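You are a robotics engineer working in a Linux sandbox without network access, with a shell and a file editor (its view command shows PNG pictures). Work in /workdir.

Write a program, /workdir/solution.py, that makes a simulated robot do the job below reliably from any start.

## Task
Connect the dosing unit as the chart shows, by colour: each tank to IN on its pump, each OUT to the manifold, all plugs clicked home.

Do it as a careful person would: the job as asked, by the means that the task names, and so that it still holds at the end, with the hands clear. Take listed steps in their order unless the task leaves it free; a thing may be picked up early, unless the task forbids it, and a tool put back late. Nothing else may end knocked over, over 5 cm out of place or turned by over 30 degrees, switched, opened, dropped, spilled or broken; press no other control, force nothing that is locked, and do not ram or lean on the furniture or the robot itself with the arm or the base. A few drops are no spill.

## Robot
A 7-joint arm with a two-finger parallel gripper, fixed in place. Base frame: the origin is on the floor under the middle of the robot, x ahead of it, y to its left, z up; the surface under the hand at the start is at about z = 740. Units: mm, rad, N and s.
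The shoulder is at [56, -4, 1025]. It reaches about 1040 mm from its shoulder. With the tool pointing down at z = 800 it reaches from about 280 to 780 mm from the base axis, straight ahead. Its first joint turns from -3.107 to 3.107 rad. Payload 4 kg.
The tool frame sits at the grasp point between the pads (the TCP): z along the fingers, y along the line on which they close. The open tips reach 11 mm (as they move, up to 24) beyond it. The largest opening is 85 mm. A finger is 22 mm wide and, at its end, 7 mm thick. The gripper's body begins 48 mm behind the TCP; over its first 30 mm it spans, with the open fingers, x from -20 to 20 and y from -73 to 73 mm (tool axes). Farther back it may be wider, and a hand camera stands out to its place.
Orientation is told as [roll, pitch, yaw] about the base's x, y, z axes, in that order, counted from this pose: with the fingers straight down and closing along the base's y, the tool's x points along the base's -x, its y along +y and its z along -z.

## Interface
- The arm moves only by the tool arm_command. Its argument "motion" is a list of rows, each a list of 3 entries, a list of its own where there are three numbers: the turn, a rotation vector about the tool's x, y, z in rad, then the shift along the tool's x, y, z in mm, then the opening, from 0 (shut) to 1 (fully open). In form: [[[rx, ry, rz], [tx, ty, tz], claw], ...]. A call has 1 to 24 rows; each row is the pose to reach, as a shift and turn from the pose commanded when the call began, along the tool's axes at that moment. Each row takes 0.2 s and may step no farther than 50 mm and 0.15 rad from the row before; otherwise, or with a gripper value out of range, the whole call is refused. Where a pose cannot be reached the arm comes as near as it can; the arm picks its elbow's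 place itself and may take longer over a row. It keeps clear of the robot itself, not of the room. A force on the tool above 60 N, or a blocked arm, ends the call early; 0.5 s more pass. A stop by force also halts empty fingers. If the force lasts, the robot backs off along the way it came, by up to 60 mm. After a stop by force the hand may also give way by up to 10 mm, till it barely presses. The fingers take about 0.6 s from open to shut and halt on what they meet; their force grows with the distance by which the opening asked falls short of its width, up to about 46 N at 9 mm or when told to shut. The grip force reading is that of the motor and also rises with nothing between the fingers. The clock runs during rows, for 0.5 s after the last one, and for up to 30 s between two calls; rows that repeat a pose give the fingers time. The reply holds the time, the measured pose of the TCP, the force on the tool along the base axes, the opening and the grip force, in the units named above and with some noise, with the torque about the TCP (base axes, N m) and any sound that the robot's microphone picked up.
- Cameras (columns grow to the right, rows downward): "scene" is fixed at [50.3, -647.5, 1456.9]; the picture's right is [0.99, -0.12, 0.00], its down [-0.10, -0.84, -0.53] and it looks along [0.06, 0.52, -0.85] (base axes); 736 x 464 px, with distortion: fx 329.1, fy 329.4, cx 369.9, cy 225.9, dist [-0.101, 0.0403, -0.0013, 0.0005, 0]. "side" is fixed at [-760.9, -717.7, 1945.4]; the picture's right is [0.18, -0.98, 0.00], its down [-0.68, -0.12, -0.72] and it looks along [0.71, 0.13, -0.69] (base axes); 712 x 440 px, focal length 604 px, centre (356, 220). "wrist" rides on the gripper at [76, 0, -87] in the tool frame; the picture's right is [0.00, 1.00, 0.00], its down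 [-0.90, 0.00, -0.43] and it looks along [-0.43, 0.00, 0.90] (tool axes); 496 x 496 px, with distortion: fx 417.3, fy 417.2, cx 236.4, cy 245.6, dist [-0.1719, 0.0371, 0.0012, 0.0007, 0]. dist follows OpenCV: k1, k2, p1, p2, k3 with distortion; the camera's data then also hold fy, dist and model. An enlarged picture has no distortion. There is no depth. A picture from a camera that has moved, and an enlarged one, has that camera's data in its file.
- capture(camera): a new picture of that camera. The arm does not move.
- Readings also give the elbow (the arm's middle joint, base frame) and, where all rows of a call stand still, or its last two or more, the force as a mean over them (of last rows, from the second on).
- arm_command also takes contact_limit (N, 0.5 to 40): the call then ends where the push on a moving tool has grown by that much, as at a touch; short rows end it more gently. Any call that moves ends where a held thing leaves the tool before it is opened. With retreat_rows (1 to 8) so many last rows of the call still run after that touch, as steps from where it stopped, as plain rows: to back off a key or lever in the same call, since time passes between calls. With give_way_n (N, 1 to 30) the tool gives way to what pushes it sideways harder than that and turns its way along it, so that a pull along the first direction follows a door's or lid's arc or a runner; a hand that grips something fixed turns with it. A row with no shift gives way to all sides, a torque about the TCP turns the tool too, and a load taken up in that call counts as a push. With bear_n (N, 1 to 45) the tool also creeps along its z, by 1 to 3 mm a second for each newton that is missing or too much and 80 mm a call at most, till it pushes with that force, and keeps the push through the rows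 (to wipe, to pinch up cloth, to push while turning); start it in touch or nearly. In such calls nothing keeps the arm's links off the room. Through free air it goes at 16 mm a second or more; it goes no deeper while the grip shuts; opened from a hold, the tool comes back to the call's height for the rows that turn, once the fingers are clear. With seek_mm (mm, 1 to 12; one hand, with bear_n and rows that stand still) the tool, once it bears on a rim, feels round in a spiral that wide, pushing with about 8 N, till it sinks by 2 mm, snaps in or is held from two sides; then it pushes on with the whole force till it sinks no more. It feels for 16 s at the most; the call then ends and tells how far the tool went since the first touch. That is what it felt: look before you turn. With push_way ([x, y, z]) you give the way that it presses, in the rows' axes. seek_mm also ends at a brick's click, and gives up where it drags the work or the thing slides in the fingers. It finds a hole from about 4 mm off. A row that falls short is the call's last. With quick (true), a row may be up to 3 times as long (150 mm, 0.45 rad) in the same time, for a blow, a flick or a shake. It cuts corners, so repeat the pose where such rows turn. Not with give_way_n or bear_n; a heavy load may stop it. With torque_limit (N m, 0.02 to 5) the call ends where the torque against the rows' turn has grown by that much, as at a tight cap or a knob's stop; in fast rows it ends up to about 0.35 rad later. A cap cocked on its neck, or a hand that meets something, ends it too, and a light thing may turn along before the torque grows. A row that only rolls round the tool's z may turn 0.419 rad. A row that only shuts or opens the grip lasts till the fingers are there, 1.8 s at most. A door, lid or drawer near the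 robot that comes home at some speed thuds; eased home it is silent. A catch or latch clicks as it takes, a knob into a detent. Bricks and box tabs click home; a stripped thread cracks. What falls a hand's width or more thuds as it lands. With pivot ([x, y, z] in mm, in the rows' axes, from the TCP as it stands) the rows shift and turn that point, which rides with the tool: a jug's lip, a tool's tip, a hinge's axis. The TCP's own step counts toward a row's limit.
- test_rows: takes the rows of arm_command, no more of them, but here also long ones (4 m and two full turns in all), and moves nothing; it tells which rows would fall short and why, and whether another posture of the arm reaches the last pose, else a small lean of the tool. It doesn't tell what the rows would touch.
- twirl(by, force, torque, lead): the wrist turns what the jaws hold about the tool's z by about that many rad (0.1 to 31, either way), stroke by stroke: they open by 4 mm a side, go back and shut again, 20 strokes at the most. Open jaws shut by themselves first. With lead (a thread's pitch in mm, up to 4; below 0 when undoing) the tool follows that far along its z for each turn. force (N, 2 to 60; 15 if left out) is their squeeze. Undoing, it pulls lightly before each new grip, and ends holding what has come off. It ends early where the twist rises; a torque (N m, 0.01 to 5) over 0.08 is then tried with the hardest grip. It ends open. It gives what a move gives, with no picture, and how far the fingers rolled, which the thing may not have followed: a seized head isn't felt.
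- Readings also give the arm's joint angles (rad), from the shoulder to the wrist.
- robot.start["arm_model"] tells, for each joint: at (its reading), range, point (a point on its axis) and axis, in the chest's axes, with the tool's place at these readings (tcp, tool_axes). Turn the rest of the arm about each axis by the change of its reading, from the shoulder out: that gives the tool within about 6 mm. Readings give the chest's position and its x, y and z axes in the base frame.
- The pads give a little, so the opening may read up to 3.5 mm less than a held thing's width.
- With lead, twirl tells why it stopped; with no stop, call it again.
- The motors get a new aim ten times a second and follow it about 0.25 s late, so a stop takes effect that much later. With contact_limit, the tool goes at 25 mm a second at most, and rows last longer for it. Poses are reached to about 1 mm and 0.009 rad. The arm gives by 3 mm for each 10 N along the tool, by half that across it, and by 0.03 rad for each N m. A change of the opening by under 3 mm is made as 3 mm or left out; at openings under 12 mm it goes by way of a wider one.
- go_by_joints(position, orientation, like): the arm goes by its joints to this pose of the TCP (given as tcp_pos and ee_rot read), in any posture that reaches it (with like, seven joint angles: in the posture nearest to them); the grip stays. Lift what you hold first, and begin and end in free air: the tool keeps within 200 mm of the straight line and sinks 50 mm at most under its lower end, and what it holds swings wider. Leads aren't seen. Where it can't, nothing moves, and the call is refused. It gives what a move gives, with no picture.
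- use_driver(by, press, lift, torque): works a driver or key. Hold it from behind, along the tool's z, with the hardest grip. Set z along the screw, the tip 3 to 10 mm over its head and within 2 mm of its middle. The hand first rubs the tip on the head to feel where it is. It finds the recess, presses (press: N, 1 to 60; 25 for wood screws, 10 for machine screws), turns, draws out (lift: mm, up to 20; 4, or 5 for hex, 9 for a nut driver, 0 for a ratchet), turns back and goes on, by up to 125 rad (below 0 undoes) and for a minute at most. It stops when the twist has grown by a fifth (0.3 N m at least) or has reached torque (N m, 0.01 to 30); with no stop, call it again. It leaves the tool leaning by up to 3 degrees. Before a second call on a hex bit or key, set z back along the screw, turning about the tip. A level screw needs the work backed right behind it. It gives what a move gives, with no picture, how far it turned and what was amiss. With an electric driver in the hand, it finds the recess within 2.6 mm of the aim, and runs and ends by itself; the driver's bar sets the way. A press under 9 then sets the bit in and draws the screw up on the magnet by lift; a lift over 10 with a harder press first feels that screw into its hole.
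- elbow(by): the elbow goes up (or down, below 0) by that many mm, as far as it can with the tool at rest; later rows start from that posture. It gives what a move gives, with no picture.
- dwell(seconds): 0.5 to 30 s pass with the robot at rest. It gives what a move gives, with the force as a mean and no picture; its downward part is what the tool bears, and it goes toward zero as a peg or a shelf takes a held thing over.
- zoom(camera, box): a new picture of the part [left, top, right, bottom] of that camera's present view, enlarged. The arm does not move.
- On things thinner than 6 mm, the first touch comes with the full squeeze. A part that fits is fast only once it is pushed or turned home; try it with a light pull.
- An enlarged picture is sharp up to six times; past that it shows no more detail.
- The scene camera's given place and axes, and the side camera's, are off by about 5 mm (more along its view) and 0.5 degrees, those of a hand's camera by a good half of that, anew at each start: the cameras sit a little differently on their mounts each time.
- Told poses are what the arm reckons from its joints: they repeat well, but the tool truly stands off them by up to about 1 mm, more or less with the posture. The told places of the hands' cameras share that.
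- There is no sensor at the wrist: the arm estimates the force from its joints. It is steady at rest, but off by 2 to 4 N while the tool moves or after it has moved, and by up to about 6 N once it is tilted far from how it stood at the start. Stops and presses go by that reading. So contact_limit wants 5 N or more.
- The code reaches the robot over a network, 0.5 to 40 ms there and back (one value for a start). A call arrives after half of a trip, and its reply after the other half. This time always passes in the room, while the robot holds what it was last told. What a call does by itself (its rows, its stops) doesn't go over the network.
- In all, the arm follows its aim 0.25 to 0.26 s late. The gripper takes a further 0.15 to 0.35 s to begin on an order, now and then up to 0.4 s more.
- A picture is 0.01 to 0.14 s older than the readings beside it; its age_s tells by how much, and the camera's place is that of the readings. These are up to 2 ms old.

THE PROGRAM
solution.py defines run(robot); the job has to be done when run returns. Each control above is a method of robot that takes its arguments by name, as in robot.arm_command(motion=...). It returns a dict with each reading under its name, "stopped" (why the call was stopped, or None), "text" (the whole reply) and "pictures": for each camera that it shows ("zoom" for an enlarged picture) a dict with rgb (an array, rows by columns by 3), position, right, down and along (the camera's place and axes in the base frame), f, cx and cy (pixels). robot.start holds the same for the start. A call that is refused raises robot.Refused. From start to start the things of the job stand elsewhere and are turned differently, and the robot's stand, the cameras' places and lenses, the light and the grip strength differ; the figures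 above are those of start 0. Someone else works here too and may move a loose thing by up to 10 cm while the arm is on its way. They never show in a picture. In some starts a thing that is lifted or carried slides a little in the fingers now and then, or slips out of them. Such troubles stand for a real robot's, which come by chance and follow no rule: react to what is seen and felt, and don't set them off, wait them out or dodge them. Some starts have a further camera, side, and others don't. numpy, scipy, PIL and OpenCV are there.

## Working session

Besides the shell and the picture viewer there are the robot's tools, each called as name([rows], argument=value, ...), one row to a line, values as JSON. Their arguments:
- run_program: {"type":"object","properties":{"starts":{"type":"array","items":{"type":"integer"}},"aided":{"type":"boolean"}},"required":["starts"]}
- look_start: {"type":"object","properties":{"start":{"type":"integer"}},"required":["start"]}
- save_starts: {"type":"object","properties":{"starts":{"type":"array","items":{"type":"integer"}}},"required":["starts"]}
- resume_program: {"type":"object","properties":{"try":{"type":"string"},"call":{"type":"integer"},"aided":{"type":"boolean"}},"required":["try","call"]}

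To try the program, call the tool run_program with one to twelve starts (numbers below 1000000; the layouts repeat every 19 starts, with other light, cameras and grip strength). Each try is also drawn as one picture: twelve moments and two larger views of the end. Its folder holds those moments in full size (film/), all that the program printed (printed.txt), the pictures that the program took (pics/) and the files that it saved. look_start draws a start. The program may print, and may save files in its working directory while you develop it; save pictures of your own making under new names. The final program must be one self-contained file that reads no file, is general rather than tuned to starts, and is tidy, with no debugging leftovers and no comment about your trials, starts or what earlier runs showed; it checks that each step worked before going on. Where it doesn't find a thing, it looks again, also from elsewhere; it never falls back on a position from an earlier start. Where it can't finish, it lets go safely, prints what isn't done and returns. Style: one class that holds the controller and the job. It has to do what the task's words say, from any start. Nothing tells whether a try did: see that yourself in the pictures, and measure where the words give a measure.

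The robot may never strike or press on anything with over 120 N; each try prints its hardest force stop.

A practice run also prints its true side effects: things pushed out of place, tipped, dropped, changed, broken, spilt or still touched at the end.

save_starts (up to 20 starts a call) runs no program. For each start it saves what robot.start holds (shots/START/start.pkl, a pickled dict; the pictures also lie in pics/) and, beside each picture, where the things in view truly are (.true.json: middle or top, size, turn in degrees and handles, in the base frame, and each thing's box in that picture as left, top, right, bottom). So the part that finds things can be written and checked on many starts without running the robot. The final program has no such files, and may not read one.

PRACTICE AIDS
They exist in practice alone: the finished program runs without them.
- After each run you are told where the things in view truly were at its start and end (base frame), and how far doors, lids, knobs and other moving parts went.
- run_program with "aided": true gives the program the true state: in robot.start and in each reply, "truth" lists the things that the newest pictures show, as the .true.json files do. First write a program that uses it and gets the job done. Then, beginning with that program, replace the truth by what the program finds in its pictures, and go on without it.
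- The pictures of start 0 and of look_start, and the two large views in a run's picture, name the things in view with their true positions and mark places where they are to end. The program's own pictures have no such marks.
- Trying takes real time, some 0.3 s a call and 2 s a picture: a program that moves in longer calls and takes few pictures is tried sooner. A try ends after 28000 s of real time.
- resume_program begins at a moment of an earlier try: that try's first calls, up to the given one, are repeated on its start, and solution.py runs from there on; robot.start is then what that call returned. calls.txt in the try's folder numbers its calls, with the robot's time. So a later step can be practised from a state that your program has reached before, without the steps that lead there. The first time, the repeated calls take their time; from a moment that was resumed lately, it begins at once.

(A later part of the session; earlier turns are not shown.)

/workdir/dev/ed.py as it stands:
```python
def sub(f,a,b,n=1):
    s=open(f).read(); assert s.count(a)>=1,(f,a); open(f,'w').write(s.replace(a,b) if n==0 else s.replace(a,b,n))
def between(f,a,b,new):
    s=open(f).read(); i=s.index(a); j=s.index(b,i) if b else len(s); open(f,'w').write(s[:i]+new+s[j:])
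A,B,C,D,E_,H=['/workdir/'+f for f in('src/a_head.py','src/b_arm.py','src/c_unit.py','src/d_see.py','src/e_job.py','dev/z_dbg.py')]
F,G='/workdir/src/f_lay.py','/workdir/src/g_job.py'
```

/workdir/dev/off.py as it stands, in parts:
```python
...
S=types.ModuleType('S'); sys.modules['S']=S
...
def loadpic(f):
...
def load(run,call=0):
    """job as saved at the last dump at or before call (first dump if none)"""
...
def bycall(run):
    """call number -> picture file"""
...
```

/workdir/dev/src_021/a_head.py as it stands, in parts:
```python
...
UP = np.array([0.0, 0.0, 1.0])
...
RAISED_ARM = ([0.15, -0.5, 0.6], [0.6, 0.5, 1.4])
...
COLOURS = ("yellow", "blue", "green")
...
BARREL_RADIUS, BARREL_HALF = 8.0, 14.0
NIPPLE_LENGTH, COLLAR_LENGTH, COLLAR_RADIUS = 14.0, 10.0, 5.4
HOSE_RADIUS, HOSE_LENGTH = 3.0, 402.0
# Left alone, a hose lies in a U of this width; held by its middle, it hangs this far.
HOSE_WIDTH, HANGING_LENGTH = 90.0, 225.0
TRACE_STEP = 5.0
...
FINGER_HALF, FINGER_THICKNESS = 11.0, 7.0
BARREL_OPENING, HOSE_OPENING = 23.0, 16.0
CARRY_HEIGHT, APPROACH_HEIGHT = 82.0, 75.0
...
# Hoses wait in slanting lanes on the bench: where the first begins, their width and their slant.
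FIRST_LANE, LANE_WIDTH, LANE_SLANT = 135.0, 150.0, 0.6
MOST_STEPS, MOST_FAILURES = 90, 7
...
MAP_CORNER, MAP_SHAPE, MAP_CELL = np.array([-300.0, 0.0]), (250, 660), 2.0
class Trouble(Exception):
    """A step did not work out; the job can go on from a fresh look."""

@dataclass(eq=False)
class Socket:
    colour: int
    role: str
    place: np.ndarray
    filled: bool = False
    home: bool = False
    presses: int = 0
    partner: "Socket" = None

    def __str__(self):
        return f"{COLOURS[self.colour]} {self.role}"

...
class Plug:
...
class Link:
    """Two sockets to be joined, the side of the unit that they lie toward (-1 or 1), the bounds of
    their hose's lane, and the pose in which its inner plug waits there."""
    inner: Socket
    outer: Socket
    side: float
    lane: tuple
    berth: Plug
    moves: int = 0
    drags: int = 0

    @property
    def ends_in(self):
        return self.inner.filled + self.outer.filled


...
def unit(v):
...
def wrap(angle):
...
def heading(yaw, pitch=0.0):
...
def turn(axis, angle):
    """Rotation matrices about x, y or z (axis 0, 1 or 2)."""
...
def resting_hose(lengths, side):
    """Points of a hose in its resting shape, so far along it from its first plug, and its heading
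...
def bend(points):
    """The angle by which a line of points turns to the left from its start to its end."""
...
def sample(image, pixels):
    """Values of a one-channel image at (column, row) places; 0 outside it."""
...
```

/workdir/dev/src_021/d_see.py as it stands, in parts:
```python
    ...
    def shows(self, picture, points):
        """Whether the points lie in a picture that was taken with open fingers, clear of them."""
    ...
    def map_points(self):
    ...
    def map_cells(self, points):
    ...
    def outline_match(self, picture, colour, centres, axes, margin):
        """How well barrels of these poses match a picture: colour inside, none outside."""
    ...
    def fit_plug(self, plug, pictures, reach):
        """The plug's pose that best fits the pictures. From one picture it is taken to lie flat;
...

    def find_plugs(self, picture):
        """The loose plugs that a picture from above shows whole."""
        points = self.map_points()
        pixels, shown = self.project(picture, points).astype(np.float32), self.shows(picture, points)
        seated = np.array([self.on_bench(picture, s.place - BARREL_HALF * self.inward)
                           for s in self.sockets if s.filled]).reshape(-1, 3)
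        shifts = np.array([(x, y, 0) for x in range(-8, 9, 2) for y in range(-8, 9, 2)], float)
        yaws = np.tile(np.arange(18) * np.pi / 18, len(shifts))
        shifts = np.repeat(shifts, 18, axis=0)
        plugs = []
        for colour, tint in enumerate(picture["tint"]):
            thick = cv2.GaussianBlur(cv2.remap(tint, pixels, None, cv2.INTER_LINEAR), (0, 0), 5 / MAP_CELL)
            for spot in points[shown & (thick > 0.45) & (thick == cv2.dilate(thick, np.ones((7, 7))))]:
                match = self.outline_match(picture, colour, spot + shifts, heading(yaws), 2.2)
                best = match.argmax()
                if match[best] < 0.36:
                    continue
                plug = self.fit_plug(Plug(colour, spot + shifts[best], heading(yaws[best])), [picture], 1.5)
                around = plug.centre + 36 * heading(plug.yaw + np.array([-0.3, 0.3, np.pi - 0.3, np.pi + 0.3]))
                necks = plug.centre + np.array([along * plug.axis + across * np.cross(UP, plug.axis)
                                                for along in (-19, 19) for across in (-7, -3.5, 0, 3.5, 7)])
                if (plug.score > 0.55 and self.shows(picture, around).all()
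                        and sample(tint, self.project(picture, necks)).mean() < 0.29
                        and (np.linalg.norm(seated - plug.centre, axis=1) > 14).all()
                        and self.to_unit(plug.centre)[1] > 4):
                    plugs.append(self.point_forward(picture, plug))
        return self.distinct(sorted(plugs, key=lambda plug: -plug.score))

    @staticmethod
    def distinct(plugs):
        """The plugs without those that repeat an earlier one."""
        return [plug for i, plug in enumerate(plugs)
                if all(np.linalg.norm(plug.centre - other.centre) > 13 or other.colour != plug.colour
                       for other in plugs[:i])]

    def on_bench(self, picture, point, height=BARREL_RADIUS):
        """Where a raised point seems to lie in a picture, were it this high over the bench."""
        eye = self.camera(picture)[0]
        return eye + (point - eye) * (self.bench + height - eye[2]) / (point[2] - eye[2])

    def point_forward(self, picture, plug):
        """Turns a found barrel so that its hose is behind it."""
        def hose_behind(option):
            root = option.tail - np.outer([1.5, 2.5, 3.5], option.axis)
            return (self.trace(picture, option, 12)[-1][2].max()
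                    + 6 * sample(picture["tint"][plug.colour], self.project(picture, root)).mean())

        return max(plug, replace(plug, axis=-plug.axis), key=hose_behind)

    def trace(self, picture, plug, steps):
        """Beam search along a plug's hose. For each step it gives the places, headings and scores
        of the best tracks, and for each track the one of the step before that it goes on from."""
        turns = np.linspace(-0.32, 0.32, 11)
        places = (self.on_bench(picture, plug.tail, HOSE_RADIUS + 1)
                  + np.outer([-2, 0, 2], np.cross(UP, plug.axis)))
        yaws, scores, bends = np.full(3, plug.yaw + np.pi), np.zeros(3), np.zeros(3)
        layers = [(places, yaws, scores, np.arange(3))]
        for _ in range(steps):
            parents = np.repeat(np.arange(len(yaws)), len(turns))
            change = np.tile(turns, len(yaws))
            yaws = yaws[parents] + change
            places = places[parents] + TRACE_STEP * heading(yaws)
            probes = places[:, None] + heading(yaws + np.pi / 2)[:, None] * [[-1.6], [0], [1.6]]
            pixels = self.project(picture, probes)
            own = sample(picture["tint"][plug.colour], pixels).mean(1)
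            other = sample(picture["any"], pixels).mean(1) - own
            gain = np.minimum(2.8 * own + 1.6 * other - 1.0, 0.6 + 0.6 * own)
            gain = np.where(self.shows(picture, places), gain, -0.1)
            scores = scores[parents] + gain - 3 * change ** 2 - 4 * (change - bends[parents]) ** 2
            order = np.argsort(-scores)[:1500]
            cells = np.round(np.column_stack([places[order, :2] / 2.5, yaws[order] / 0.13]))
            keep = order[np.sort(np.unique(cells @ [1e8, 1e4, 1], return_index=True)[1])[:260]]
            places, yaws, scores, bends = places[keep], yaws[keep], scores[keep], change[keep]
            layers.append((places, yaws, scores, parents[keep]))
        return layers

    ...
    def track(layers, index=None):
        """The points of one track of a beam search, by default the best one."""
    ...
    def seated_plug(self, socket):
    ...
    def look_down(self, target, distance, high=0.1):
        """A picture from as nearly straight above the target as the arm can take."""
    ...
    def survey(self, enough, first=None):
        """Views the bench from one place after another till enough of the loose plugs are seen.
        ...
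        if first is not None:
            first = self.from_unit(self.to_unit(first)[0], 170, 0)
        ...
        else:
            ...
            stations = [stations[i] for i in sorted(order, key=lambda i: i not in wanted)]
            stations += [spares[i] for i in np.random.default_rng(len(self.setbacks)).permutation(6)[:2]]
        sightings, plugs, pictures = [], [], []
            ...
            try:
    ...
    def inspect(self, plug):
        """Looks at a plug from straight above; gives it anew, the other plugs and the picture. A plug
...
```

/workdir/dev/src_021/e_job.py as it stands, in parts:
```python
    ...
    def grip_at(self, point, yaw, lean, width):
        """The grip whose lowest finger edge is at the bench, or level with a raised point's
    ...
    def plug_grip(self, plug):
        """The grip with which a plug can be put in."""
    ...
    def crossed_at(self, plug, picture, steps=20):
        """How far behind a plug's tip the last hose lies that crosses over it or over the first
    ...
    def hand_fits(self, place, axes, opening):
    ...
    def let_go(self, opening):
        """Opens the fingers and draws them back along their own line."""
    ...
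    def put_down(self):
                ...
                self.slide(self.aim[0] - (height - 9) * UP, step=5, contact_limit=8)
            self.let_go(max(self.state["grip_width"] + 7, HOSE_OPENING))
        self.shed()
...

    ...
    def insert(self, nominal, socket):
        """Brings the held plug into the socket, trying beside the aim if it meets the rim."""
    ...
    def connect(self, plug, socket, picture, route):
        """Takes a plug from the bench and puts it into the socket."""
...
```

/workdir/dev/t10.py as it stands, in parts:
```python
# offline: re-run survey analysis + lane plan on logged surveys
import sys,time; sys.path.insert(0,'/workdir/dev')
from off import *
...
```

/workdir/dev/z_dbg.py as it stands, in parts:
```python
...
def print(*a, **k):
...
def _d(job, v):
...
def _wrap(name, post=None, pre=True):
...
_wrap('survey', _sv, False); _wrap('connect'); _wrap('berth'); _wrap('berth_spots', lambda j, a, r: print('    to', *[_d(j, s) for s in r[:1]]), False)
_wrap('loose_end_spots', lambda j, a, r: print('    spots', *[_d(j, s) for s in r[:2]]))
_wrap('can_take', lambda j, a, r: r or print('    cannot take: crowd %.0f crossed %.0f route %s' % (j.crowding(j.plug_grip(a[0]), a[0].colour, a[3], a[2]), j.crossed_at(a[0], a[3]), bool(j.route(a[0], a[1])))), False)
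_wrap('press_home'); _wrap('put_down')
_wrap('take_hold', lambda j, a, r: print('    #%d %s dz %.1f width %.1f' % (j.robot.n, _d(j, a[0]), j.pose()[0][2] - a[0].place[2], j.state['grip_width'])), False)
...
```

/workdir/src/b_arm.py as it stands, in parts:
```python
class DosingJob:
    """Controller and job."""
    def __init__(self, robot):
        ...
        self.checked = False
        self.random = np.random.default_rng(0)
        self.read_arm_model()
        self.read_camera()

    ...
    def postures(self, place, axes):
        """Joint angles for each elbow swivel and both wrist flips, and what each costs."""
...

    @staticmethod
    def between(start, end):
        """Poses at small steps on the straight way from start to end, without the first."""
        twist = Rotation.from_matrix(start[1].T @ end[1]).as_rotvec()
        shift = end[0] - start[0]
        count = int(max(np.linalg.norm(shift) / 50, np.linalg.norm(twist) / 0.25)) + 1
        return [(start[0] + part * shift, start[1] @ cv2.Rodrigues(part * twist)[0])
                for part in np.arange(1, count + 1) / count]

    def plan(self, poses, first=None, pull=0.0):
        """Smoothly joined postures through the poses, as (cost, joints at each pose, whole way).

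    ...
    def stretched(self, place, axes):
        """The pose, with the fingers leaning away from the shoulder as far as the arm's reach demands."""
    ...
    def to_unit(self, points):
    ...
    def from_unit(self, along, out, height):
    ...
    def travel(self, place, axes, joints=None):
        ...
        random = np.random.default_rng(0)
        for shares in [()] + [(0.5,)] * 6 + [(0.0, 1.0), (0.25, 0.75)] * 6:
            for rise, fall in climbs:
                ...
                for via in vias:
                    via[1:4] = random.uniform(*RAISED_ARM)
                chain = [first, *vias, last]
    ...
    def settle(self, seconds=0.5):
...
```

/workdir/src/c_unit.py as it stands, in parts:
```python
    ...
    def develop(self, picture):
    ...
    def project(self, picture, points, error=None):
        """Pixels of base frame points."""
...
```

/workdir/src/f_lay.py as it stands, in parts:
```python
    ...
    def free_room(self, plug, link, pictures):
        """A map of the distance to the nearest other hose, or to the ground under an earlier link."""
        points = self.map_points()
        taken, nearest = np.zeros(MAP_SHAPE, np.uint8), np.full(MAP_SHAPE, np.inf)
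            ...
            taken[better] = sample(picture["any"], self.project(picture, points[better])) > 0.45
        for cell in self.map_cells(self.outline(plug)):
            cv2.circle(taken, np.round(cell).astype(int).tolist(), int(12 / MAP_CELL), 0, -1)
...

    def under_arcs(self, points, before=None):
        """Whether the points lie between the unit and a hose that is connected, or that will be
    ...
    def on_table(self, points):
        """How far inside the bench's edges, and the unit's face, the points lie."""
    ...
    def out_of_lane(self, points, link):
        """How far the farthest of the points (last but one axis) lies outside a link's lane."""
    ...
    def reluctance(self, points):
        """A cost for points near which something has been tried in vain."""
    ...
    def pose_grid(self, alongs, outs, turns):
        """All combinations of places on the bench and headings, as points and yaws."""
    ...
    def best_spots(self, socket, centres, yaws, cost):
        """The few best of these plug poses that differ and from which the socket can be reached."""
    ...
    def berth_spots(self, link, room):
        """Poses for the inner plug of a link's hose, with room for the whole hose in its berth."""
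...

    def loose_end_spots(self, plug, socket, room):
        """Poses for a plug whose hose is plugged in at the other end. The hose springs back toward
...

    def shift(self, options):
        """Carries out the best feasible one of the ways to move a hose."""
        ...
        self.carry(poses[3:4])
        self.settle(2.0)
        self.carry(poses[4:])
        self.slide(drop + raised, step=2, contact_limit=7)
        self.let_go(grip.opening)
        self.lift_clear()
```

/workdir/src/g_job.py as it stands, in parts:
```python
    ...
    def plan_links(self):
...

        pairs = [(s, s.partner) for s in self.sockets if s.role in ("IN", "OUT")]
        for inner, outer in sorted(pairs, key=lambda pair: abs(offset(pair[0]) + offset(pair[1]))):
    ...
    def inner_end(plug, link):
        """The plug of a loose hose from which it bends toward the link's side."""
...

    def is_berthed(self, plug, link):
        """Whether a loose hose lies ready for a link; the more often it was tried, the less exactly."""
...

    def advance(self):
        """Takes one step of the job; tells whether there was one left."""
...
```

```bash
cd /workdir && grep -n "" runs/019_start72/log.txt | sed -n '/#1204/,$p' | cut -c1-190 | head -60; sed -n '1225,1265p' runs/019_start72/calls.txt | tr '\n' ';' | cut -c1-1500; ls runs/019_start72/film | head -20
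```

```text
162:    #1204 survey 1p: y116/104S
163:    cannot take: crowd 162 crossed 0 route True
164:#1208 t2732 loose_end_spots y[119, 103, 8]/43°>S s0.70 yellow tank
165:    spots y[107, 160, 8]/29° s-0.74 y[77, 140, 8]/45° s-0.78
166:    #1214 grip[185, 177, 25] w6 lean0 dz -1.5 width 5.0
167:   #1224 go_by_joints heard=thud stopped=None F=[-0.8, -1.0, -0.5]
168:    #1226 survey 1p: y191/60S
169:    cannot take: crowd 216 crossed 45 route True
170:#1230 t2768 loose_end_spots y[192, 62, 8]/-19°>S s0.81 yellow tank
171:    spots y[107, 160, 8]/29° s-1.10 y[77, 140, 8]/45° s-1.20
172:    #1238 grip[179, 98, 25] w6 lean0 dz -1.5 width 4.3
173:Trying again: a move fell short: None.
174:#1242 t2802 put_down 
175:   #1248 go_by_joints heard=None stopped=the arm was blocked; the commanded pose is now the measured one F=[3.8, -6.5, -11.6]
176:   #1250 go_by_joints heard=None stopped=the arm was blocked; the commanded pose is now the measured one F=[16.1, -8.6, -12.0]
177:   #1252 go_by_joints heard=None stopped=the arm was blocked; the commanded pose is now the measured one F=[10.7, -6.2, -11.3]
178:   #1254 go_by_joints heard=None stopped=the arm was blocked; the commanded pose is now the measured one F=[10.9, -6.2, -8.4]
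179:   #1256 go_by_joints heard=None stopped=the arm was blocked; the commanded pose is now the measured one F=[6.9, -4.9, -9.2]
180:   #1258 go_by_joints heard=None stopped=the arm was blocked; the commanded pose is now the measured one F=[5.7, -4.3, -10.5]
181:   #1260 go_by_joints heard=None stopped=the arm was blocked; the commanded pose is now the measured one F=[10.1, -9.8, -10.1]
182:   #1261 arm_command heard=None stopped=stopped in row 1: the force on the tool passed its limit at 206 N (the F=[-3.2, 3.6, -7.8]
183:    #1267 survey 2p: y237/25S
184:    cannot take: crowd 0 crossed 105 route False
185:#1271 t2841 loose_end_spots y[238, 26, 8]/-49°>S s0.98 yellow tank
186:    spots y[47, 110, 8]/29° s-2.17 y[57, 140, 8]/45° s-2.26
187:    #1278 grip[170, 82, 25] w6 lean0 dz -1.8 width 4.3
188:   #1282 go_by_joints heard=pop stopped=None F=[-1.6, -2.0, -2.1]
189:    #1292 gap blue tank None
190:    #1296 gap blue tank None
191:    #1300 gap blue tank None
192:    #1304 gap green tank -1.3
193:    #1308 gap yellow IN 0.8
194:    #1309 gap yellow OUT 0.5
195:    #1313 gap blue IN 1.0
196:    #1314 gap blue OUT 0.8
197:    #1318 gap green IN 0.4
198:    #1322 gap yellow manifold 0.1
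199:    #1323 gap blue manifold -0.4
200:    #1326 survey 1p: y133/75S b246/30S
201:    cannot take: crowd 0 crossed 115 route False
202:#1330 t2906 loose_end_spots b[247, 31, 8]/-34°>S s0.98 blue tank
203:    spots b[191, 160, 8]/59° s-1.53 b[171, 120, 8]/29° s-1.65
204:    #1338 grip[224, 67, 25] w6 lean0 dz -1.5 width 5.3
205:    #1353 survey 2p: y142/81S b182/114S
206:    cannot take: crowd 14 crossed 155 route True
207:#1357 t2966 loose_end_spots b[183, 115, 8]/81°>S s0.97 blue tank
208:    spots b[201, 160, 8]/59° s-1.35 b[181, 130, 8]/15° s-1.39
209:   #1358 REFUSED go_by_joints it found no way there; nothing moved from [519.2, 211.4, 1102.2] [0.037, 0.588, -0.822, 1.035, -2.721, -1.676, -0.719] to [ 494.  209. 1102.] [0.44, 0.41, 0
210:    #1368 grip[186, 115, 25] w16 lean0 dz -1.8 width 15.8
211:    #1389 survey 4p: y145/80S b259/7S
212:    cannot take: crowd 153 crossed 160 route False
213:#1393 t3039 loose_end_spots b[272, 12, 8]/-9°>S s0.98 blue tank
214:    spots b[201, 160, 8]/59° s-1.99 b[181, 130, 8]/15° s-2.06
215:    #1401 grip[250, 100, 25] w6 lean0 dz -1.4 width 5.0
216:Trying again: a move fell short: None.
217:#1406 t3060 put_down 
218:    #1414 survey 1p: y175/59S b228/35S
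219:    cannot take: crowd 0 crossed 135 route True
220:#1418 t3080 loose_end_spots b[229, 34, 8]/3°>S s0.96 blue tank
221:    spots b[111, 60, 8]/29° s-2.39 b[191, 140, 8]/0° s-2.45
1225 2765.1 s arm_command;1226 2765.1 s capture;1227 2767.2 s go_by_joints;1228 2767.9 s arm_command;1229 2768.0 s capture;1230 2770.6 s arm_command;1231 2771.7 s go_by_joints;1232 2785.9 s go_by_joints;1233 2788.1 s go_by_joints;1234 2788.8 s arm_command;1235 2790.9 s arm_command;1236 2793.7 s arm_command;1237 2794.4 s arm_command;1238 2795.6 s arm_command;1239 2798.5 s arm_command;1240 2800.7 s arm_command;1241 2802.4 s go_by_joints;1242 2803.2 s arm_command;1243 2805.5 s arm_command;1244 2807.7 s arm_command;1245 2809.1 s arm_command;1246 2811.9 s arm_command;1247 2812.9 s arm_command;1248 2815.5 s go_by_joints;1249 2816.2 s arm_command;1250 2817.6 s go_by_joints;1251 2818.4 s arm_command;1252 2819.8 s go_by_joints;1253 2820.6 s arm_command;1254 2822.0 s go_by_joints;1255 2822.8 s arm_command;1256 2824.4 s go_by_joints;1257 2825.1 s arm_command;1258 2826.6 s go_by_joints;1259 2827.3 s arm_command;1260 2828.7 s go_by_joints;1261 2829.3 s arm_command;1262 2832.1 s go_by_joints;1263 2832.9 s arm_command;1264 2832.9 s capture;1265 2835.3 s go_by_joints;
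00_0s.png
01_91s.png
02_165s.png
03_360s.png
04_737s.png
05_1027s.png
06_1413s.png
07_1751s.png
08_2413s.png
09_3302s.png
10_3660s.png
11_4189s.png
```

```bash
cd /workdir && python3 - <<'P'
import sys; sys.path.insert(0,'/workdir/dev')
from ed import *
# ---- constants / dataclasses
sub(A,"FIRST_LANE, LANE_WIDTH, LANE_SLANT = 135.0, 150.0, 0.6","FIRST_LANE, LANE_WIDTH, LANE_SLANT = 50.0, 176.0, 0.5")
sub(A,"""# Left alone, a hose lies in a U of this width; held by its middle, it hangs this far.
HOSE_WIDTH, HANGING_LENGTH = 90.0, 225.0""","""# A hose rests in a U of this width, up to so much wider once laid; held by its middle, it hangs this far.
HOSE_WIDTH, SPLAY, HANGING_LENGTH = 90.0, 1.3, 225.0""")
sub(A,"BARREL_OPENING, HOSE_OPENING = 23.0, 16.0","BARREL_OPENING, HOSE_OPENING, RELEASE_OPENING = 23.0, 16.0, 32.0")
sub(A,"    drags: int = 0\n","    misses: int = 0\n")
sub(A,'''@dataclass(eq=False)
class Grip:''','''@dataclass(eq=False)
class Hold:
    """A place to hold a hose or its plug, so far along the hose behind the plug's collar."""
    point: np.ndarray
    yaw: float
    length: float
    width: float
    drawback: float


@dataclass(eq=False)
class Grip:''')
sub(B,"        random = np.random.default_rng(0)\n        for shares","        for shares")
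sub(B,"via[1:4] = random.uniform(*RAISED_ARM)","via[1:4] = self.random.uniform(*RAISED_ARM)")
sub(D,"np.random.default_rng(len(self.setbacks)).permutation(6)[:2]","self.random.permutation(len(spares))[:2]")
sub(E_,'self.let_go(max(self.state["grip_width"] + 7, HOSE_OPENING))','self.let_go(RELEASE_OPENING)')
# ---- laying
between(F,"    @staticmethod\n    def laid_out","        points = self.map_points()",'''    @staticmethod
    def laid_out(link, centres, yaws):
        """Points along laid hoses for a link, whose inner plugs have these places and headings."""
        shape = resting_hose(np.arange(-50, HOSE_LENGTH + 51, 15), link.side)[0] * [1, SPLAY, 1]
        return centres[..., None, :] + np.einsum("...ij,kj->...ki", turn(2, yaws), shape)

    def free_room(self, leaving, link, pictures):
        """A map of the distance to the nearest hose, or to the ground under an earlier link. What lies
        at the points that are leaving does not count."""
''')
sub(F,"for cell in self.map_cells(self.outline(plug)):","for cell in self.map_cells(leaving):")
between(F,"    def loose_end_spots","    def shift(",'''    def plug_spots(self, plug, link, socket, pictures):
        """Poses with room for the fingers to which a plug can be moved. A hose that is plugged in at the
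        other end springs back toward its resting shape, so they then lie near that end."""
        room = self.free_room(self.outline(replace(plug, mate=None, hose=plug.hose[:len(plug.hose) // 2])), link, pictures)
        side = link.side if socket is link.outer or link.ends_in == 0 else -link.side
        if link.ends_in:
            rest = self.from_unit(self.to_unit(plug.mate.place)[0] + side * HOSE_WIDTH, 50, BARREL_RADIUS)
            alongs, reach = self.to_unit(rest)[0] + side * np.arange(-30, 211, 10), 130
        else:
            rest = plug.centre
            alongs, reach = self.to_unit(rest)[0] + np.arange(-120, 121, 10), 40
        centres, yaws = self.pose_grid(alongs, np.arange(60, 271, 10), -side * np.arange(-15, 91, 15))
        line = centres[:, None] + heading(yaws)[:, None] * [[-30], [-12], [0], [20]]
        gaps = (sample(room, self.map_cells(line)) + [12, 0, 4, 14]).min(1)
        stretch = np.linalg.norm(centres - rest, axis=1)
        natural = self.facing - side * stretch / 200 if link.ends_in else link.berth.yaw
        cost = (np.maximum(0, 50 - gaps) / 12 + np.maximum(0, 27 - gaps) / 2 + np.maximum(0, stretch - reach) / 25
                + np.linalg.norm(centres - plug.centre, axis=1) / 200 + wrap(yaws - natural) ** 2)
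        return self.best_spots(socket, centres, yaws, cost)

    def spare_grips(self, holds, colour, others, picture):
        """Grips at the holds as (cost, hold, grip), the best first."""
        grips = []
        for hold in holds:
            if (self.on_table(hold.point) < 12
                    or sample(picture["tint"][colour], self.project(picture, hold.point[None])) < 0.4):
                continue
            for facing in (hold.yaw, hold.yaw + np.pi):
                for lean in (0.0, 0.35, -0.35):
                    grip = self.grip_at(hold.point, facing, lean, hold.width)
                    if (self.hand_fits(grip.place, grip.axes, grip.opening)
                            and np.isfinite(self.postures(grip.place, grip.axes)[1]).any()):
                        crowding = min(self.crowding(grip, colour, picture, others), 100)
                        grips.append((hold.drawback + abs(lean) + 0.1 * abs(wrap(facing - self.facing))
                                      + 2 * self.under_arcs(hold.point) + self.reluctance(hold.point)
                                      + crowding / (20 if hold.width > BARREL_RADIUS else 12), hold, grip))
        return sorted(grips, key=lambda option: option[0])[:25]

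    @staticmethod
    def hose_hold(hose, index, drawback):
        """A hold on a traced hose, heading toward the plug that the trace began at."""
        way = hose[index - 2] - hose[index + 2]
        return Hold(hose[index], np.arctan2(way[1], way[0]), index * TRACE_STEP, 2 * HOSE_RADIUS, drawback)

    @staticmethod
    def landing(hold, grip, centre, yaw, side):
        """The hand's pose when the held hose rests with its plug at this place and heading, and its other
        end on that side."""
        (resting,), (resting_yaw,) = resting_hose(np.array([hold.length]), side)
        swivel = turn(2, yaw + resting_yaw - hold.yaw)
        return ((centre + turn(2, yaw) @ resting) * [1, 1, 0] + swivel @ (grip.place - hold.point * [1, 1, 0]),
                swivel @ grip.axes)

    def drags(self, plug, side, spots, others, picture):
        """Ways to move a plug to one of the spots, holding its barrel or its hose, whose other end
        belongs on that side; as (cost, point, grip, poses). From under another hose it is first drawn
        out backward; a loop in its own hose is unwound."""
        hose = self.track(self.trace(picture, plug, 40))
        crossing = self.crossed_at(plug, picture, 30)
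        unwinding = bend(plug.hose) - np.pi * side
        other_end = (self.seated_plug(plug.mate) if isinstance(plug.mate, Socket) else plug.mate).tail
        holds = [Hold(plug.tail - length * plug.axis, plug.yaw, length, 2 * BARREL_RADIUS, 0.0)
                 for length in (-15, -21, -27, -33)]
        holds += [self.hose_hold(hose, i, 0.6 + i / 7) for i in range(3, len(hose) - 2)]
        for cost, hold, grip in self.spare_grips(holds, plug.colour, others, picture):
            behind = hold.length + COLLAR_LENGTH + 2 * BARREL_HALF + NIPPLE_LENGTH
            trapped = behind < crossing + 10
            freed = grip.place + 3 * UP - (0 if trapped or not crossing else crossing + 15) * heading(hold.yaw)
            rise = (60 + 0.4 * behind) * UP
            for spot in spots:
                angle = wrap(spot.yaw - plug.yaw)
                if abs(angle - unwinding) > np.pi:
                    angle = np.clip(unwinding, -2.2, 2.2)
                drop, axes = self.landing(hold, grip, spot.centre, plug.yaw + angle, side)
                if cdist([freed + rise, drop + rise], [other_end]).max() < HOSE_LENGTH - behind:
                    yield (cost - spot.score + 4 * trapped, hold.point, grip,
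                           [(freed, grip.axes), (freed + rise, grip.axes), (drop + rise, axes), (drop, axes)])

    def lifts(self, plug, link, spots, others, picture):
        """Ways to lift a loose hose by its middle, so that both plugs hang, and to lay it down with
        this plug on one of the spots; as (cost, point, grip, poses). The hand comes down on an arc
        round the plugs, which keeps the hose stretched."""
        hose, middle = plug.hose, len(plug.hose) // 2
        holds = [self.hose_hold(hose, i, abs(i - middle) / 5) for i in range(3, len(hose) - 3)]
        ahead = (plug.centre + plug.mate.centre) / 2 - hose[middle]
        buried = self.under_arcs(self.outline(plug)).any()
        for cost, hold, grip in self.spare_grips(holds, plug.colour, others, picture):
            offset = hold.length - middle * TRACE_STEP
            hold = replace(hold, length=HOSE_LENGTH / 2 + np.clip(offset, -70, 70))
            hang = HANGING_LENGTH + abs(offset)
            first = grip.place + (20 * UP - 70 * unit(ahead) if buried else 0.1 * ahead + 0.35 * hang * UP)
            top = grip.place + (0.0 if buried else 0.6) * ahead + (hang + 60) * UP
            for spot in spots:
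                drop, axes = self.landing(hold, grip, spot.centre, spot.yaw, link.side)
                way = [drop + reach * HANGING_LENGTH * spot.axis + height * hang * UP
                       for reach, height in ((1.04, 1.25), (0.98, 0.98), (0.55, 0.84), (0.17, 0.5))]
                yield (cost - spot.score, hold.point, grip,
                       [(first, grip.axes), self.stretched(top, grip.axes),
                        *(self.stretched(place, axes) for place in way), (drop, axes)])

''')
sub(F,"        self.settle(2.0)\n","        self.settle(3.0)\n")
sub(F,"        self.let_go(grip.opening)\n","        self.let_go(RELEASE_OPENING)\n")
# ---- job
between(G,'        pairs = [(s, s.partner)','    @staticmethod\n    def inner_end','''        pairs = sorted(((s, s.partner) for s in self.sockets if s.role in ("IN", "OUT")),
                       key=lambda pair: abs(offset(pair[0]) + offset(pair[1])))
        for i, (inner, outer) in enumerate(pairs):
            side, begin, innermost = np.sign(offset(outer)), FIRST_LANE + i * LANE_WIDTH / 2, i < 2
            lane = (-np.inf if innermost else begin, begin + LANE_WIDTH if i + 2 < len(pairs) else np.inf)
            place = self.from_unit(self.middle + side * (begin + 20), 80 if innermost else 105, BARREL_RADIUS)
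            yaw = self.facing - side * LANE_SLANT * (1.0 if i else 0.5)
            self.links.append(Link(inner, outer, side, lane, Plug(inner.colour, place, heading(yaw))))

''')
between(G,"    def is_berthed","    def advance",'''    def lane_of(self, plug, links):
        """The index of the link in whose lane a loose hose lies, else -1. The more often a hose was laid
        there, the less exactly it has to."""
        outline = self.outline(plug)
        fits = [(link.inner.colour != plug.colour, self.out_of_lane(outline, link), k) for k, link in enumerate(links)
                if self.out_of_lane(outline, link) < 20 + 45 * link.moves ** 0.5
                and (link.moves > 2 or not self.under_arcs(outline, link).any())]
        return min(fits)[2] if fits and self.on_table(outline).min() > -70 else -1

    def burden(self, lower, upper):
        """A cost for lifting a hose from under another, which is carried along if it lies near the hold."""
        points = lower.covered[cdist(lower.covered, self.outline(upper)).min(1) < 8]
        return 4 * (cdist(points, [lower.hose[len(lower.hose) // 2]]) < 80).any() + 0.6 * (len(points) > 0)

    def next_move(self, hoses, links):
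        """The first move, as (hose, link), of the best way to get the hoses into their lanes, none under
        a later one; None if they are there. It avoids lifting a hose from under another or laying it on
        one, if need be by parking one in the wrong lane. A hose is given by one of its plugs."""
        burdens = [[0 if upper is lower else self.burden(lower, upper) for upper in hoses] for lower in hoses]
        places = [self.lane_of(hose, links) for hose in hoses]
        homes = [k if k >= 0 and links[k].inner.colour == hose.colour and k not in places[:i] else -1
                 for i, (hose, k) in enumerate(zip(hoses, places))]
        homes = [-1 if any(burdens[i][j] and later > k and links[k].moves + links[later].moves < 5
                           for j, later in enumerate(homes)) else k for i, k in enumerate(homes)]
        blocks = [[5 * (place == k if place >= 0 else
                        cdist(self.outline(hose), self.laid_out(link, link.berth.centre, link.berth.yaw)).min() < 20)
                   for hose, place in zip(hoses, places)] for k, link in enumerate(links)]
        wanted = sum(min(sum(hose.colour == c for hose in hoses), sum(link.inner.colour == c for link in links))
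                     for c in range(len(COLOURS)))
        queue, done = [(0.0, (-1,) * len(hoses), ())], set()
        while queue:
            cost, moved, first = heapq.heappop(queue)
            if moved in done:
                continue
            done.add(moved)
            lanes = [home if lane < 0 else lane for lane, home in zip(moved, homes)]
            if sum(lane >= 0 and links[lane].inner.colour == hose.colour for hose, lane in zip(hoses, lanes)) == wanted:
                return (hoses[first[0]], links[first[1]]) if first else None
            free = set(range(len(links))) - set(lanes)
            for i, hose in enumerate(hoses):
                lying = [j for j, lane in enumerate(moved) if lane < 0 and j != i]
                effort = 1 + (moved[i] < 0) * (sum(burdens[i][j] for j in lying) + 2 * self.reluctance(hose.hose.mean(0)))
                for k in free | ({homes[i]} - {-1} if moved[i] < 0 else set()):
                    if moved[i] >= 0 or k != places[i] or links[k].inner.colour == hose.colour:
                        step = (effort + sum(blocks[k][j] for j in lying) + 0.2 * (k + 2 in free)
                                + np.linalg.norm(hose.centre - links[k].berth.centre) / 5000)
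                        heapq.heappush(queue, (cost + step, (*moved[:i], k, *moved[i + 1:]), first or (i, k)))
        return None

    def berth(self, plug, link, plugs, pictures):
        """Lays a loose hose into a link's lane."""
        plug = self.inner_end(plug, link)
        self.setbacks.append(plug.hose.mean(0))
        self.expected.append(link.berth.centre)
        spots = self.berth_spots(link, self.free_room(self.outline(plug), link, pictures))
        from_middle = np.abs(np.linspace(-1, 1, len(plug.hose))) + (self.on_table(plug.hose) < 0)
        picture = self.look_down(plug.hose[from_middle.argmin()], 360)
        self.shift(self.lifts(plug, link, spots, [p for p in plugs if p not in (plug, plug.mate)], picture))
        link.moves += 1
        del self.setbacks[-2:]

    def put_in(self, plug, link, socket, pictures):
        """Puts a plug into its socket, or first moves it to where it can be taken."""
        plug, others, picture = self.inspect(plug)
        crossing = self.crossed_at(plug, picture)
        route = (self.crowding(self.plug_grip(plug), plug.colour, picture, others) <= 8 + 15 * link.misses
                 and self.reluctance(plug.centre) < 1.5 and plug.score > 0 and crossing < 25
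                 and self.route(plug, socket, crossing > 0))
        if route:
            self.connect(plug, socket, picture, route)
            link.misses = 0
        else:
            link.misses += 1
            spots = self.plug_spots(plug, link, socket, pictures + [picture])
            self.shift(self.drags(plug, link.side if socket is link.inner else -link.side, spots, others, picture))

    def begin_link(self):
        """With no hose half connected: moves a hose to its lane or, once all lie there, goes on with
        the first plug of the next link."""
        waiting = [link for link in self.links if link.ends_in == 0]
        plugs, pictures = self.survey(lambda seen: sum(p.hose is not None for p in seen) >= 2 * len(waiting))
        hoses = [plug for i, plug in enumerate(plugs) if isinstance(plug.mate, Plug) and plug.mate not in plugs[:i]]
        move = self.next_move(hoses, waiting)
        if move:
            return self.berth(*move, plugs, pictures)
        ready = [(hose, link) for k, link in enumerate(waiting) for hose in hoses
                 if hose.colour == link.inner.colour and self.lane_of(hose, waiting) == k]
        if not ready:
            raise Trouble("found no plug to go on with")
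        hose, link = ready[0]
        if link.misses % 3 == 2:
            link.misses += 1
            return self.berth(hose, link, plugs, pictures)
        self.put_in(self.inner_end(hose, link), link, link.inner, pictures)

    def finish_link(self, link):
        """Goes on with the second plug of a link."""
        filled = link.inner if link.inner.filled else link.outer
        plugs, pictures = self.survey(lambda seen: any(plug.mate is filled for plug in seen),
                                      0.6 * filled.partner.place + 0.4 * filled.place)
        plug = next((plug for plug in plugs if plug.mate is filled), None)
        if plug is None:
            raise Trouble(f"lost sight of the hose from {filled}")
        self.put_in(plug, link, filled.partner, pictures)

''')
sub(H,"_wrap('loose_end_spots', lambda","_wrap('plug_spots', lambda")
between(H,"_wrap('can_take'","_wrap('press_home')","""_wrap('inspect', lambda j, a, r: print('    #%d inspect %s crowd %.0f crossed %.0f' % (j.robot.n, _d(j, r[0]), j.crowding(j.plug_grip(r[0]), r[0].colour, r[2], r[1]), j.crossed_at(r[0], r[2]))), False)
""")
P
python3 dev/t10.py 1 016_start64 016_start65 016_start66 016_start67 016_start68 016_start69 016_start70 016_start71 019_start72 019_start74 019_start75 019_start76 019_start77
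```

```text
64 53 b104/166* y233/142* g380/470* y429/513 g557/643 b729/815 -> ('y233/142*', 'yellow IN') 14+0.1s
65 50 b50/-27 g281/194 y328/239* y404/476* g649/549* b728/812 -> ('b50/-27', 'blue IN') 10+0.1s
66 50 b87/9 y100/180 y296/414* g372/281 g628/547 b701/786 -> ('b701/786', 'green OUT') 11+0.1s
67 47 b71/-18 y156/239 y325/411 g370/458* g588/498 b636/726 -> ('b71/-18', 'green OUT') 11+0.1s
68 72 b69/-18 y140/220 g372/288 g482/549 y584/516* b818/730 -> ('b818/730', 'green OUT') 15+0.1s
69 50 b71/-14* y139/221 g205/291 y424/529 g650/581* b833/745 -> ('y424/529', 'yellow IN') 14+0.0s
70 51 b58/-27 y145/349 y453/221 g461/341* g557/626 b793/869 -> ('b793/869', 'green OUT') 13+0.3s
71 52 b33/-54 y307/230 y315/390 g347/258* g561/650 b751/835 -> ('b33/-54', 'yellow IN') 14+0.1s
72 52 b87/2 y194/233 g344/255* y434/517 g567/480* b608/697 -> ('y434/517', 'yellow IN') 20+0.0s
74 61 b104/13 y237/150 g295/379 y417/502 g632/543 b701/790 -> ('b701/790', 'green OUT') 10+0.2s
75 44 b9/91 y327/239 g370/445* y521/421 g641/554 b803/733 -> ('y327/239', 'yellow IN') 12+0.2s
76 56 b86/71? b165/-37?* g208/297* y271/170 y421/488* b609/699* b613/706?* g625/580* -> ('y271/170', 'yellow IN') 34+0.4s
77 68 b1/111? b89/117? y314/224 y422/520* g489/377* g634/573* b749/838 -> ('b1/111?', 'blue IN') 26+0.2s
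```

```bash
cd /workdir && cat > dev/t14.py <<'P'
# usage: t14.py RUN CALL [..]: draws plugs + hoses found offline in the survey that ended at that call
import sys,time; sys.path.insert(0,'/workdir/dev')
from off import *
ims=[]
for pre,n in zip(sys.argv[1::2],map(int,sys.argv[2::2])):
    run=glob.glob('/workdir/runs/'+pre+'*')[0]; bc=bycall(run)
    k=dict((int(m[1]),int(m[2])) for m in re.finditer(r'#(\d+) survey (\d+)p',open(run+'/log.txt').read()))[n]
    job,_=load(run,n); job.setbacks=[]; job.state=dict(job.state); job.state['joint angles']=job.last_joints
    ps=iter([job.develop(loadpic(bc[c])) for c in [c for c in bc if c<=n][-k:]])
    def ld(*a):
        try: return next(ps)
        except StopIteration: raise S.Trouble('x')
    job.look_down=ld
    plugs,pictures=job.survey(lambda seen: False)
    sc=1.0; a,o=np.meshgrid(np.arange(-320,1120,sc),np.arange(-20,440,sc)); P=np.dstack([a,o,0*a+5])@job.unit_axes.T+np.append(job.origin,job.bench)
    im=np.zeros(a.shape+(3,),np.uint8); near=np.full(a.shape,np.inf)
    for q in pictures:
        px=job.project(q,P).astype(np.float32); d=np.linalg.norm((P-q['position'])[...,:2],axis=-1)
        b=job.shows(q,P)&(d<near); near[b]=d[b]; im[b]=cv2.remap(q['rgb'],px,None,cv2.INTER_LINEAR)[b]
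    pix=lambda p:((job.to_unit(p)[...,:2]-[-320,-20])/sc).round().astype(np.int32)
    for p in plugs:
        cv2.arrowedLine(im,pix(p.centre).tolist(),pix(p.centre+30*p.axis).tolist(),(255,0,0) if p.score>0 else (255,0,255),1)
        if p.hose is not None: cv2.polylines(im,[pix(p.hose)],False,(255,0,0),1)
    print(pre,n,*['%s%d/%d:%.2f'%('ybg'[p.colour],*job.to_unit(p.centre)[:2],p.score) for p in sorted(plugs,key=lambda p:job.to_unit(p.centre)[0])])
    ims.append(im)
cv2.imwrite('/workdir/dev/v.png',np.vstack(ims)[...,::-1])
P
grep -n "survey" runs/019_start74/log.txt | sed -n '14,20p' | cut -c1-170; python3 dev/t14.py 019_start76 56 019_start77 68 019_start74 882
```

```text
55:    #609 survey 5p: y-193/153 y-140/121 b14/173 b104/172 y151/57 y237/82 g295/86 g377/52 g446/32 g650/205 b701/61 b791/50
59:    #651 survey 5p: y-193/154 y-140/121 b14/173 b104/172 y151/58 y237/82 g295/86 g377/52 g455/46 g630/151 b700/61 b791/50
63:    #697 survey 5p: y-193/153 y-140/121 b13/173 b104/172 y151/57 y237/82 g295/86 g377/52 g519/52 g582/111 b700/60 b791/50
67:    #742 survey 5p: y-193/153 y-140/121 b13/173 b104/172 y150/57 y237/82 g295/86 g377/52 g517/56 g582/111 b626/92 b749/174
71:    #788 survey 5p: y-193/153 y-139/121 b13/173 b104/172 y151/58 y237/82 g295/86 g377/52 b626/92 g734/112 b741/159 g885/110
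75:    #832 survey 5p: y-193/154 y-140/121 b14/173 b102/172 g295/86 g377/52 y514/64 y593/112 b625/92 g733/112 b741/158 g885/109
79:    #882 survey 7p: y-193/153 y-140/121 b66/87* g296/86 b336/-62?* g378/52 y514/64 y593/112 b626/92 g733/112 b741/158 g885/109
019_start76 56 b-37/623:0.00 b71/595:0.00 b86/179:0.97 b165/223:0.96 y170/117:0.90 g208/52:0.90 y271/190:0.94 g297/36:0.85 y421/120:0.95 y488/98:0.96 g580/113:0.82 b609/84:0.90 b613/124:0.57 g625/121:0.91 b699/87:0.85 b706/56:0.00
019_start77 68 b1/200:0.85 b89/181:0.85 b111/634:0.00 b117/624:0.00 y224/98:0.85 y314/103:0.86 g377/104:0.79 y422/73:0.84 g489/179:0.80 y520/89:0.85 g573/99:0.68 g634/125:0.66 b749/84:0.84 b838/69:0.73
019_start74 882 y-193/153:0.85 y-140/121:0.85 b66/87:0.70 g296/86:0.64 b336/-62:0.00 g378/52:0.68 y514/64:0.80 y593/112:0.84 b626/92:0.82 g733/112:0.69 b741/158:0.69 g885/109:0.69
```

View /workdir/dev/v.png

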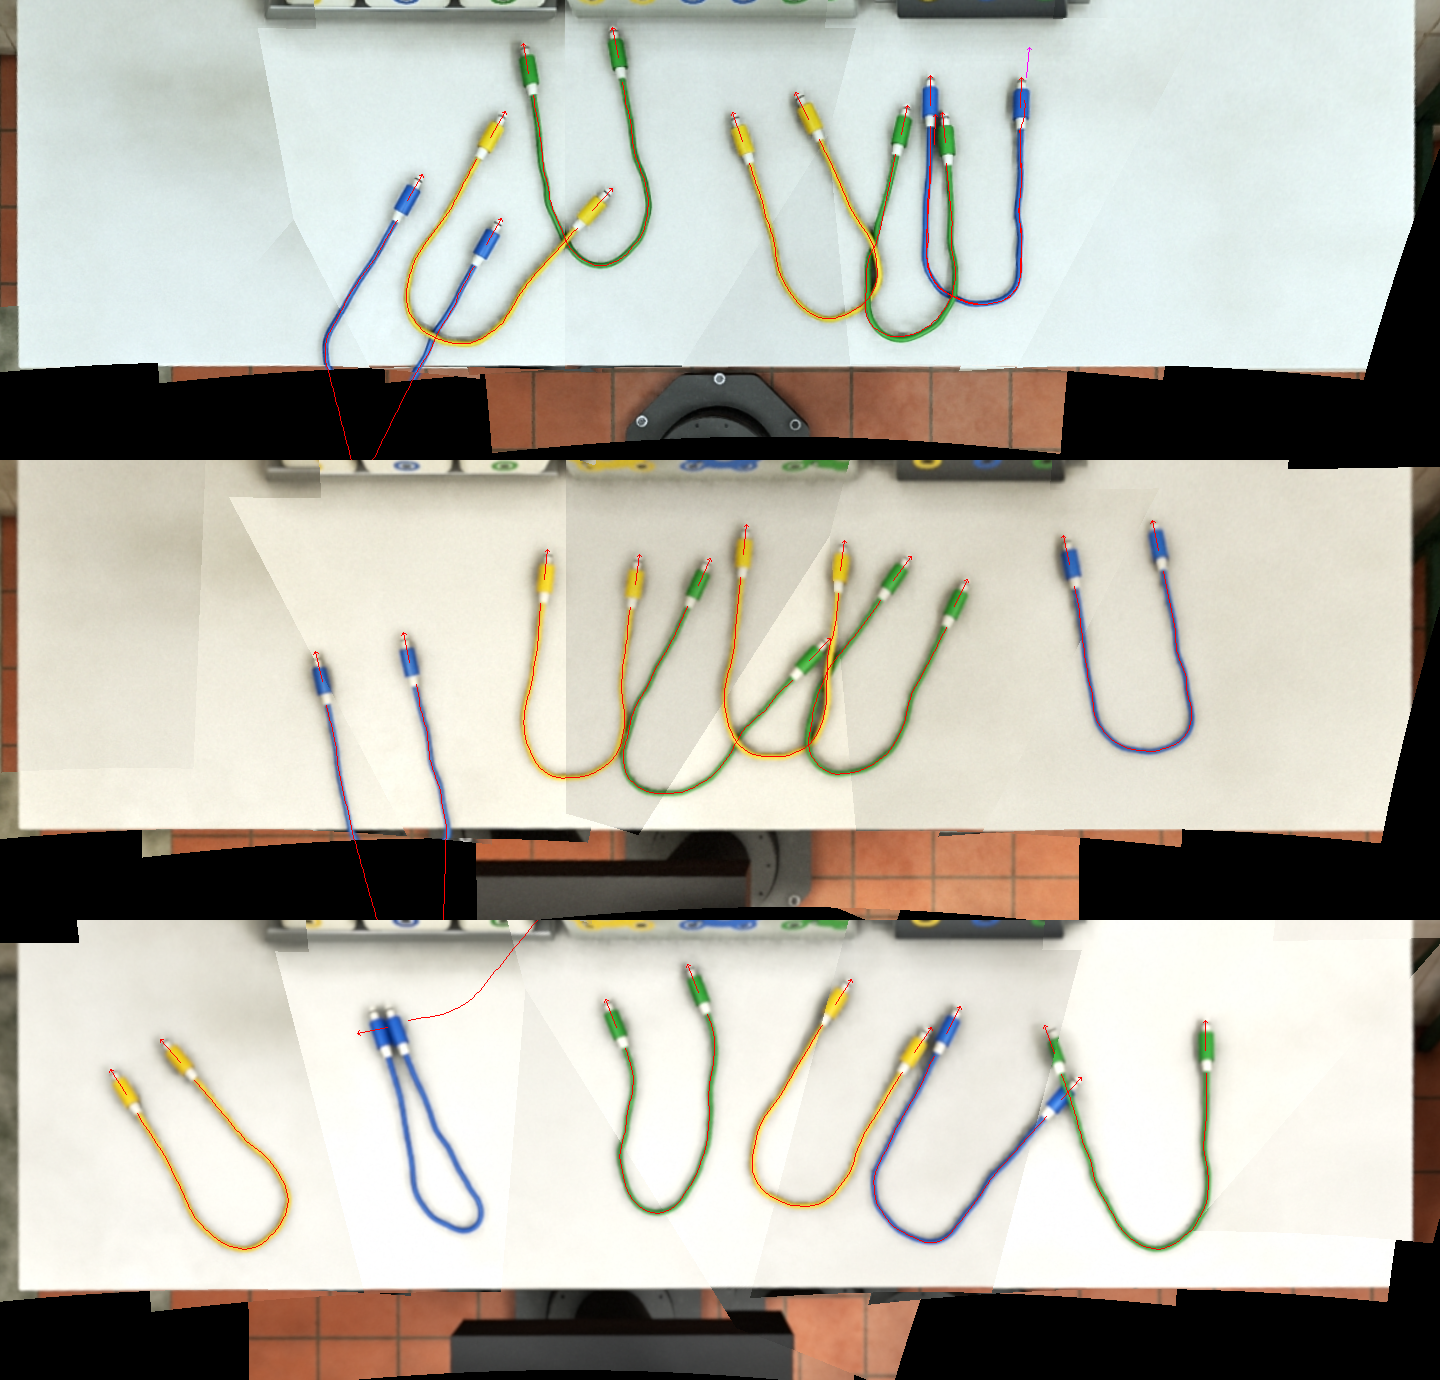

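```bash
cd /workdir && python3 - <<'P'
import sys; sys.path.insert(0,'/workdir/dev')
from ed import *
between(D,"    def find_plugs","    @staticmethod\n    def distinct",'''    def find_plugs(self, picture):
        """The loose plugs that a picture from above shows whole. A thick spot of colour may be two."""
        points = self.map_points()
        pixels, shown = self.project(picture, points).astype(np.float32), self.shows(picture, points)
        shifts = np.array([(x, y, 0) for x in range(-10, 11, 2) for y in range(-10, 11, 2)], float)
        yaws = np.tile(np.arange(18) * np.pi / 18, len(shifts))
        shifts = np.repeat(shifts, 18, axis=0)
        plugs = []
        for colour, tint in enumerate(picture["tint"]):
            thick = cv2.GaussianBlur(cv2.remap(tint, pixels, None, cv2.INTER_LINEAR), (0, 0), 5 / MAP_CELL)
            for spot in points[shown & (thick > 0.45) & (thick == cv2.dilate(thick, np.ones((7, 7))))]:
                match = self.outline_match(picture, colour, spot + shifts, heading(yaws), 2.2)
                for _ in range(5):
                    best = match.argmax()
                    if match[best] < 0.36:
                        break
                    plug = self.fit_plug(Plug(colour, spot + shifts[best], heading(yaws[best])), [picture], 1.5)
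                    plug = self.confirm(picture, plug)
                    apart = np.linalg.norm(shifts - shifts[best], axis=1)
                    match[apart < 12 if plug else (apart < 9) & (np.cos(2 * (yaws - yaws[best])) > 0.5)] = 0
                    plugs += [plug] if plug else []
        return self.distinct(sorted(plugs, key=lambda plug: -plug.score))

    def confirm(self, picture, barrel):
        """The loose plug that a barrel belongs to, with its hose behind it. None if it is no such plug."""
        tint = picture["tint"][barrel.colour]

        def hose_behind(plug):
            root = plug.tail - np.outer([1.5, 2.5, 3.5], plug.axis)
            return self.trace(picture, plug, 12)[-1][2].max() + 6 * sample(tint, self.project(picture, root)).mean()

        seated = np.array([self.on_bench(picture, self.seated_plug(s).centre) for s in self.sockets if s.filled])
        around = barrel.centre + 36 * heading(barrel.yaw + np.array([-0.3, 0.3, np.pi - 0.3, np.pi + 0.3]))
        necks = barrel.centre + np.array([along * barrel.axis + across * np.cross(UP, barrel.axis)
                                          for along in (-19, 19) for across in (-7, -3.5, 0, 3.5, 7)])
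        if (barrel.score < 0.5 or not self.shows(picture, around).all() or self.to_unit(barrel.centre)[1] < 4
                or sample(tint, self.project(picture, necks)).mean() > 0.29
                or (cdist(seated.reshape(-1, 3), [barrel.centre]) < 14).any()):
            return None
        plug = max(barrel, replace(barrel, axis=-barrel.axis), key=hose_behind)
        return plug if hose_behind(plug) > 1 else None

''')
between(D,"    def point_forward","    def trace(","")
P
cat > dev/t15.py <<'P'
# offline: compare old/new plug finder on logged top pictures
import sys,time; sys.path.insert(0,'/workdir/dev')
from off import *
import off
O=types.ModuleType('O'); sys.modules['O']=O
exec(compile(''.join(open(f).read() for f in sorted(glob.glob('/workdir/dev/src_021/*.py'))),'old.py','exec'),O.__dict__)
step=int(sys.argv[1]); tiles=[]; tn=to=0; same=0
for pre in sys.argv[2:]:
    run=glob.glob('/workdir/runs/'+pre+'*')[0]; bc=bycall(run)
    sv=[(int(m[1]),int(m[2])) for m in re.finditer(r'#(\d+) survey (\d+)p',open(run+'/log.txt').read())]
    cs=[(n,c) for n,k in sv for c in [c for c in bc if c<=n][-k:]][::step]
    for n,c in cs:
        job,_=load(run,n); q=job.develop(loadpic(bc[c])); old=O.DosingJob.__new__(O.DosingJob); old.__dict__=job.__dict__
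        t=time.time(); a=job.find_plugs(q); tn+=time.time()-t; t=time.time(); b=old.find_plugs(q); to+=time.time()-t
        eq=lambda p,r:p.colour==r.colour and np.linalg.norm(p.centre-r.centre)<4 and p.axis@r.axis>.9
        for tag,x,y in(('NEW',a,b),('LOST',b,a)):
            for p in x:
                if any(eq(p,r) for r in y): same+=.5; continue
                u,v=np.meshgrid(np.arange(-50,50,.7),np.arange(-50,50,.7)); P=p.centre+np.dstack([u,v,0*u])@job.unit_axes.T
                im=cv2.remap(q['rgb'],job.project(q,P).astype(np.float32),None,cv2.INTER_LINEAR); d=p.axis@job.unit_axes
                cv2.arrowedLine(im,(71,71),(int(71+30*d[0]),int(71+30*d[1])),(255,0,0),1); cv2.putText(im,'%s %s %.2f'%(tag,'ybg'[p.colour],p.score),(2,12),0,.4,(255,0,255)); cv2.putText(im,'%s #%d'%(pre[-2:],c),(2,138),0,.4,(255,0,255)); tiles.append(im)
print('same',same,'diff',len(tiles),'time new %.0f old %.0f'%(tn,to))
tiles=tiles[:66]
while len(tiles)%11: tiles.append(0*tiles[0])
cv2.imwrite('/workdir/dev/v.png',np.vstack([np.hstack(tiles[i:i+11]) for i in range(0,len(tiles),11)])[...,::-1])
P
timeout 560 python3 dev/t15.py 3 019_start74 019_start72 019_start65 019_start76 016_start69 021_start74
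```

```text
same 770.0 diff 34 time new 113 old 65
```

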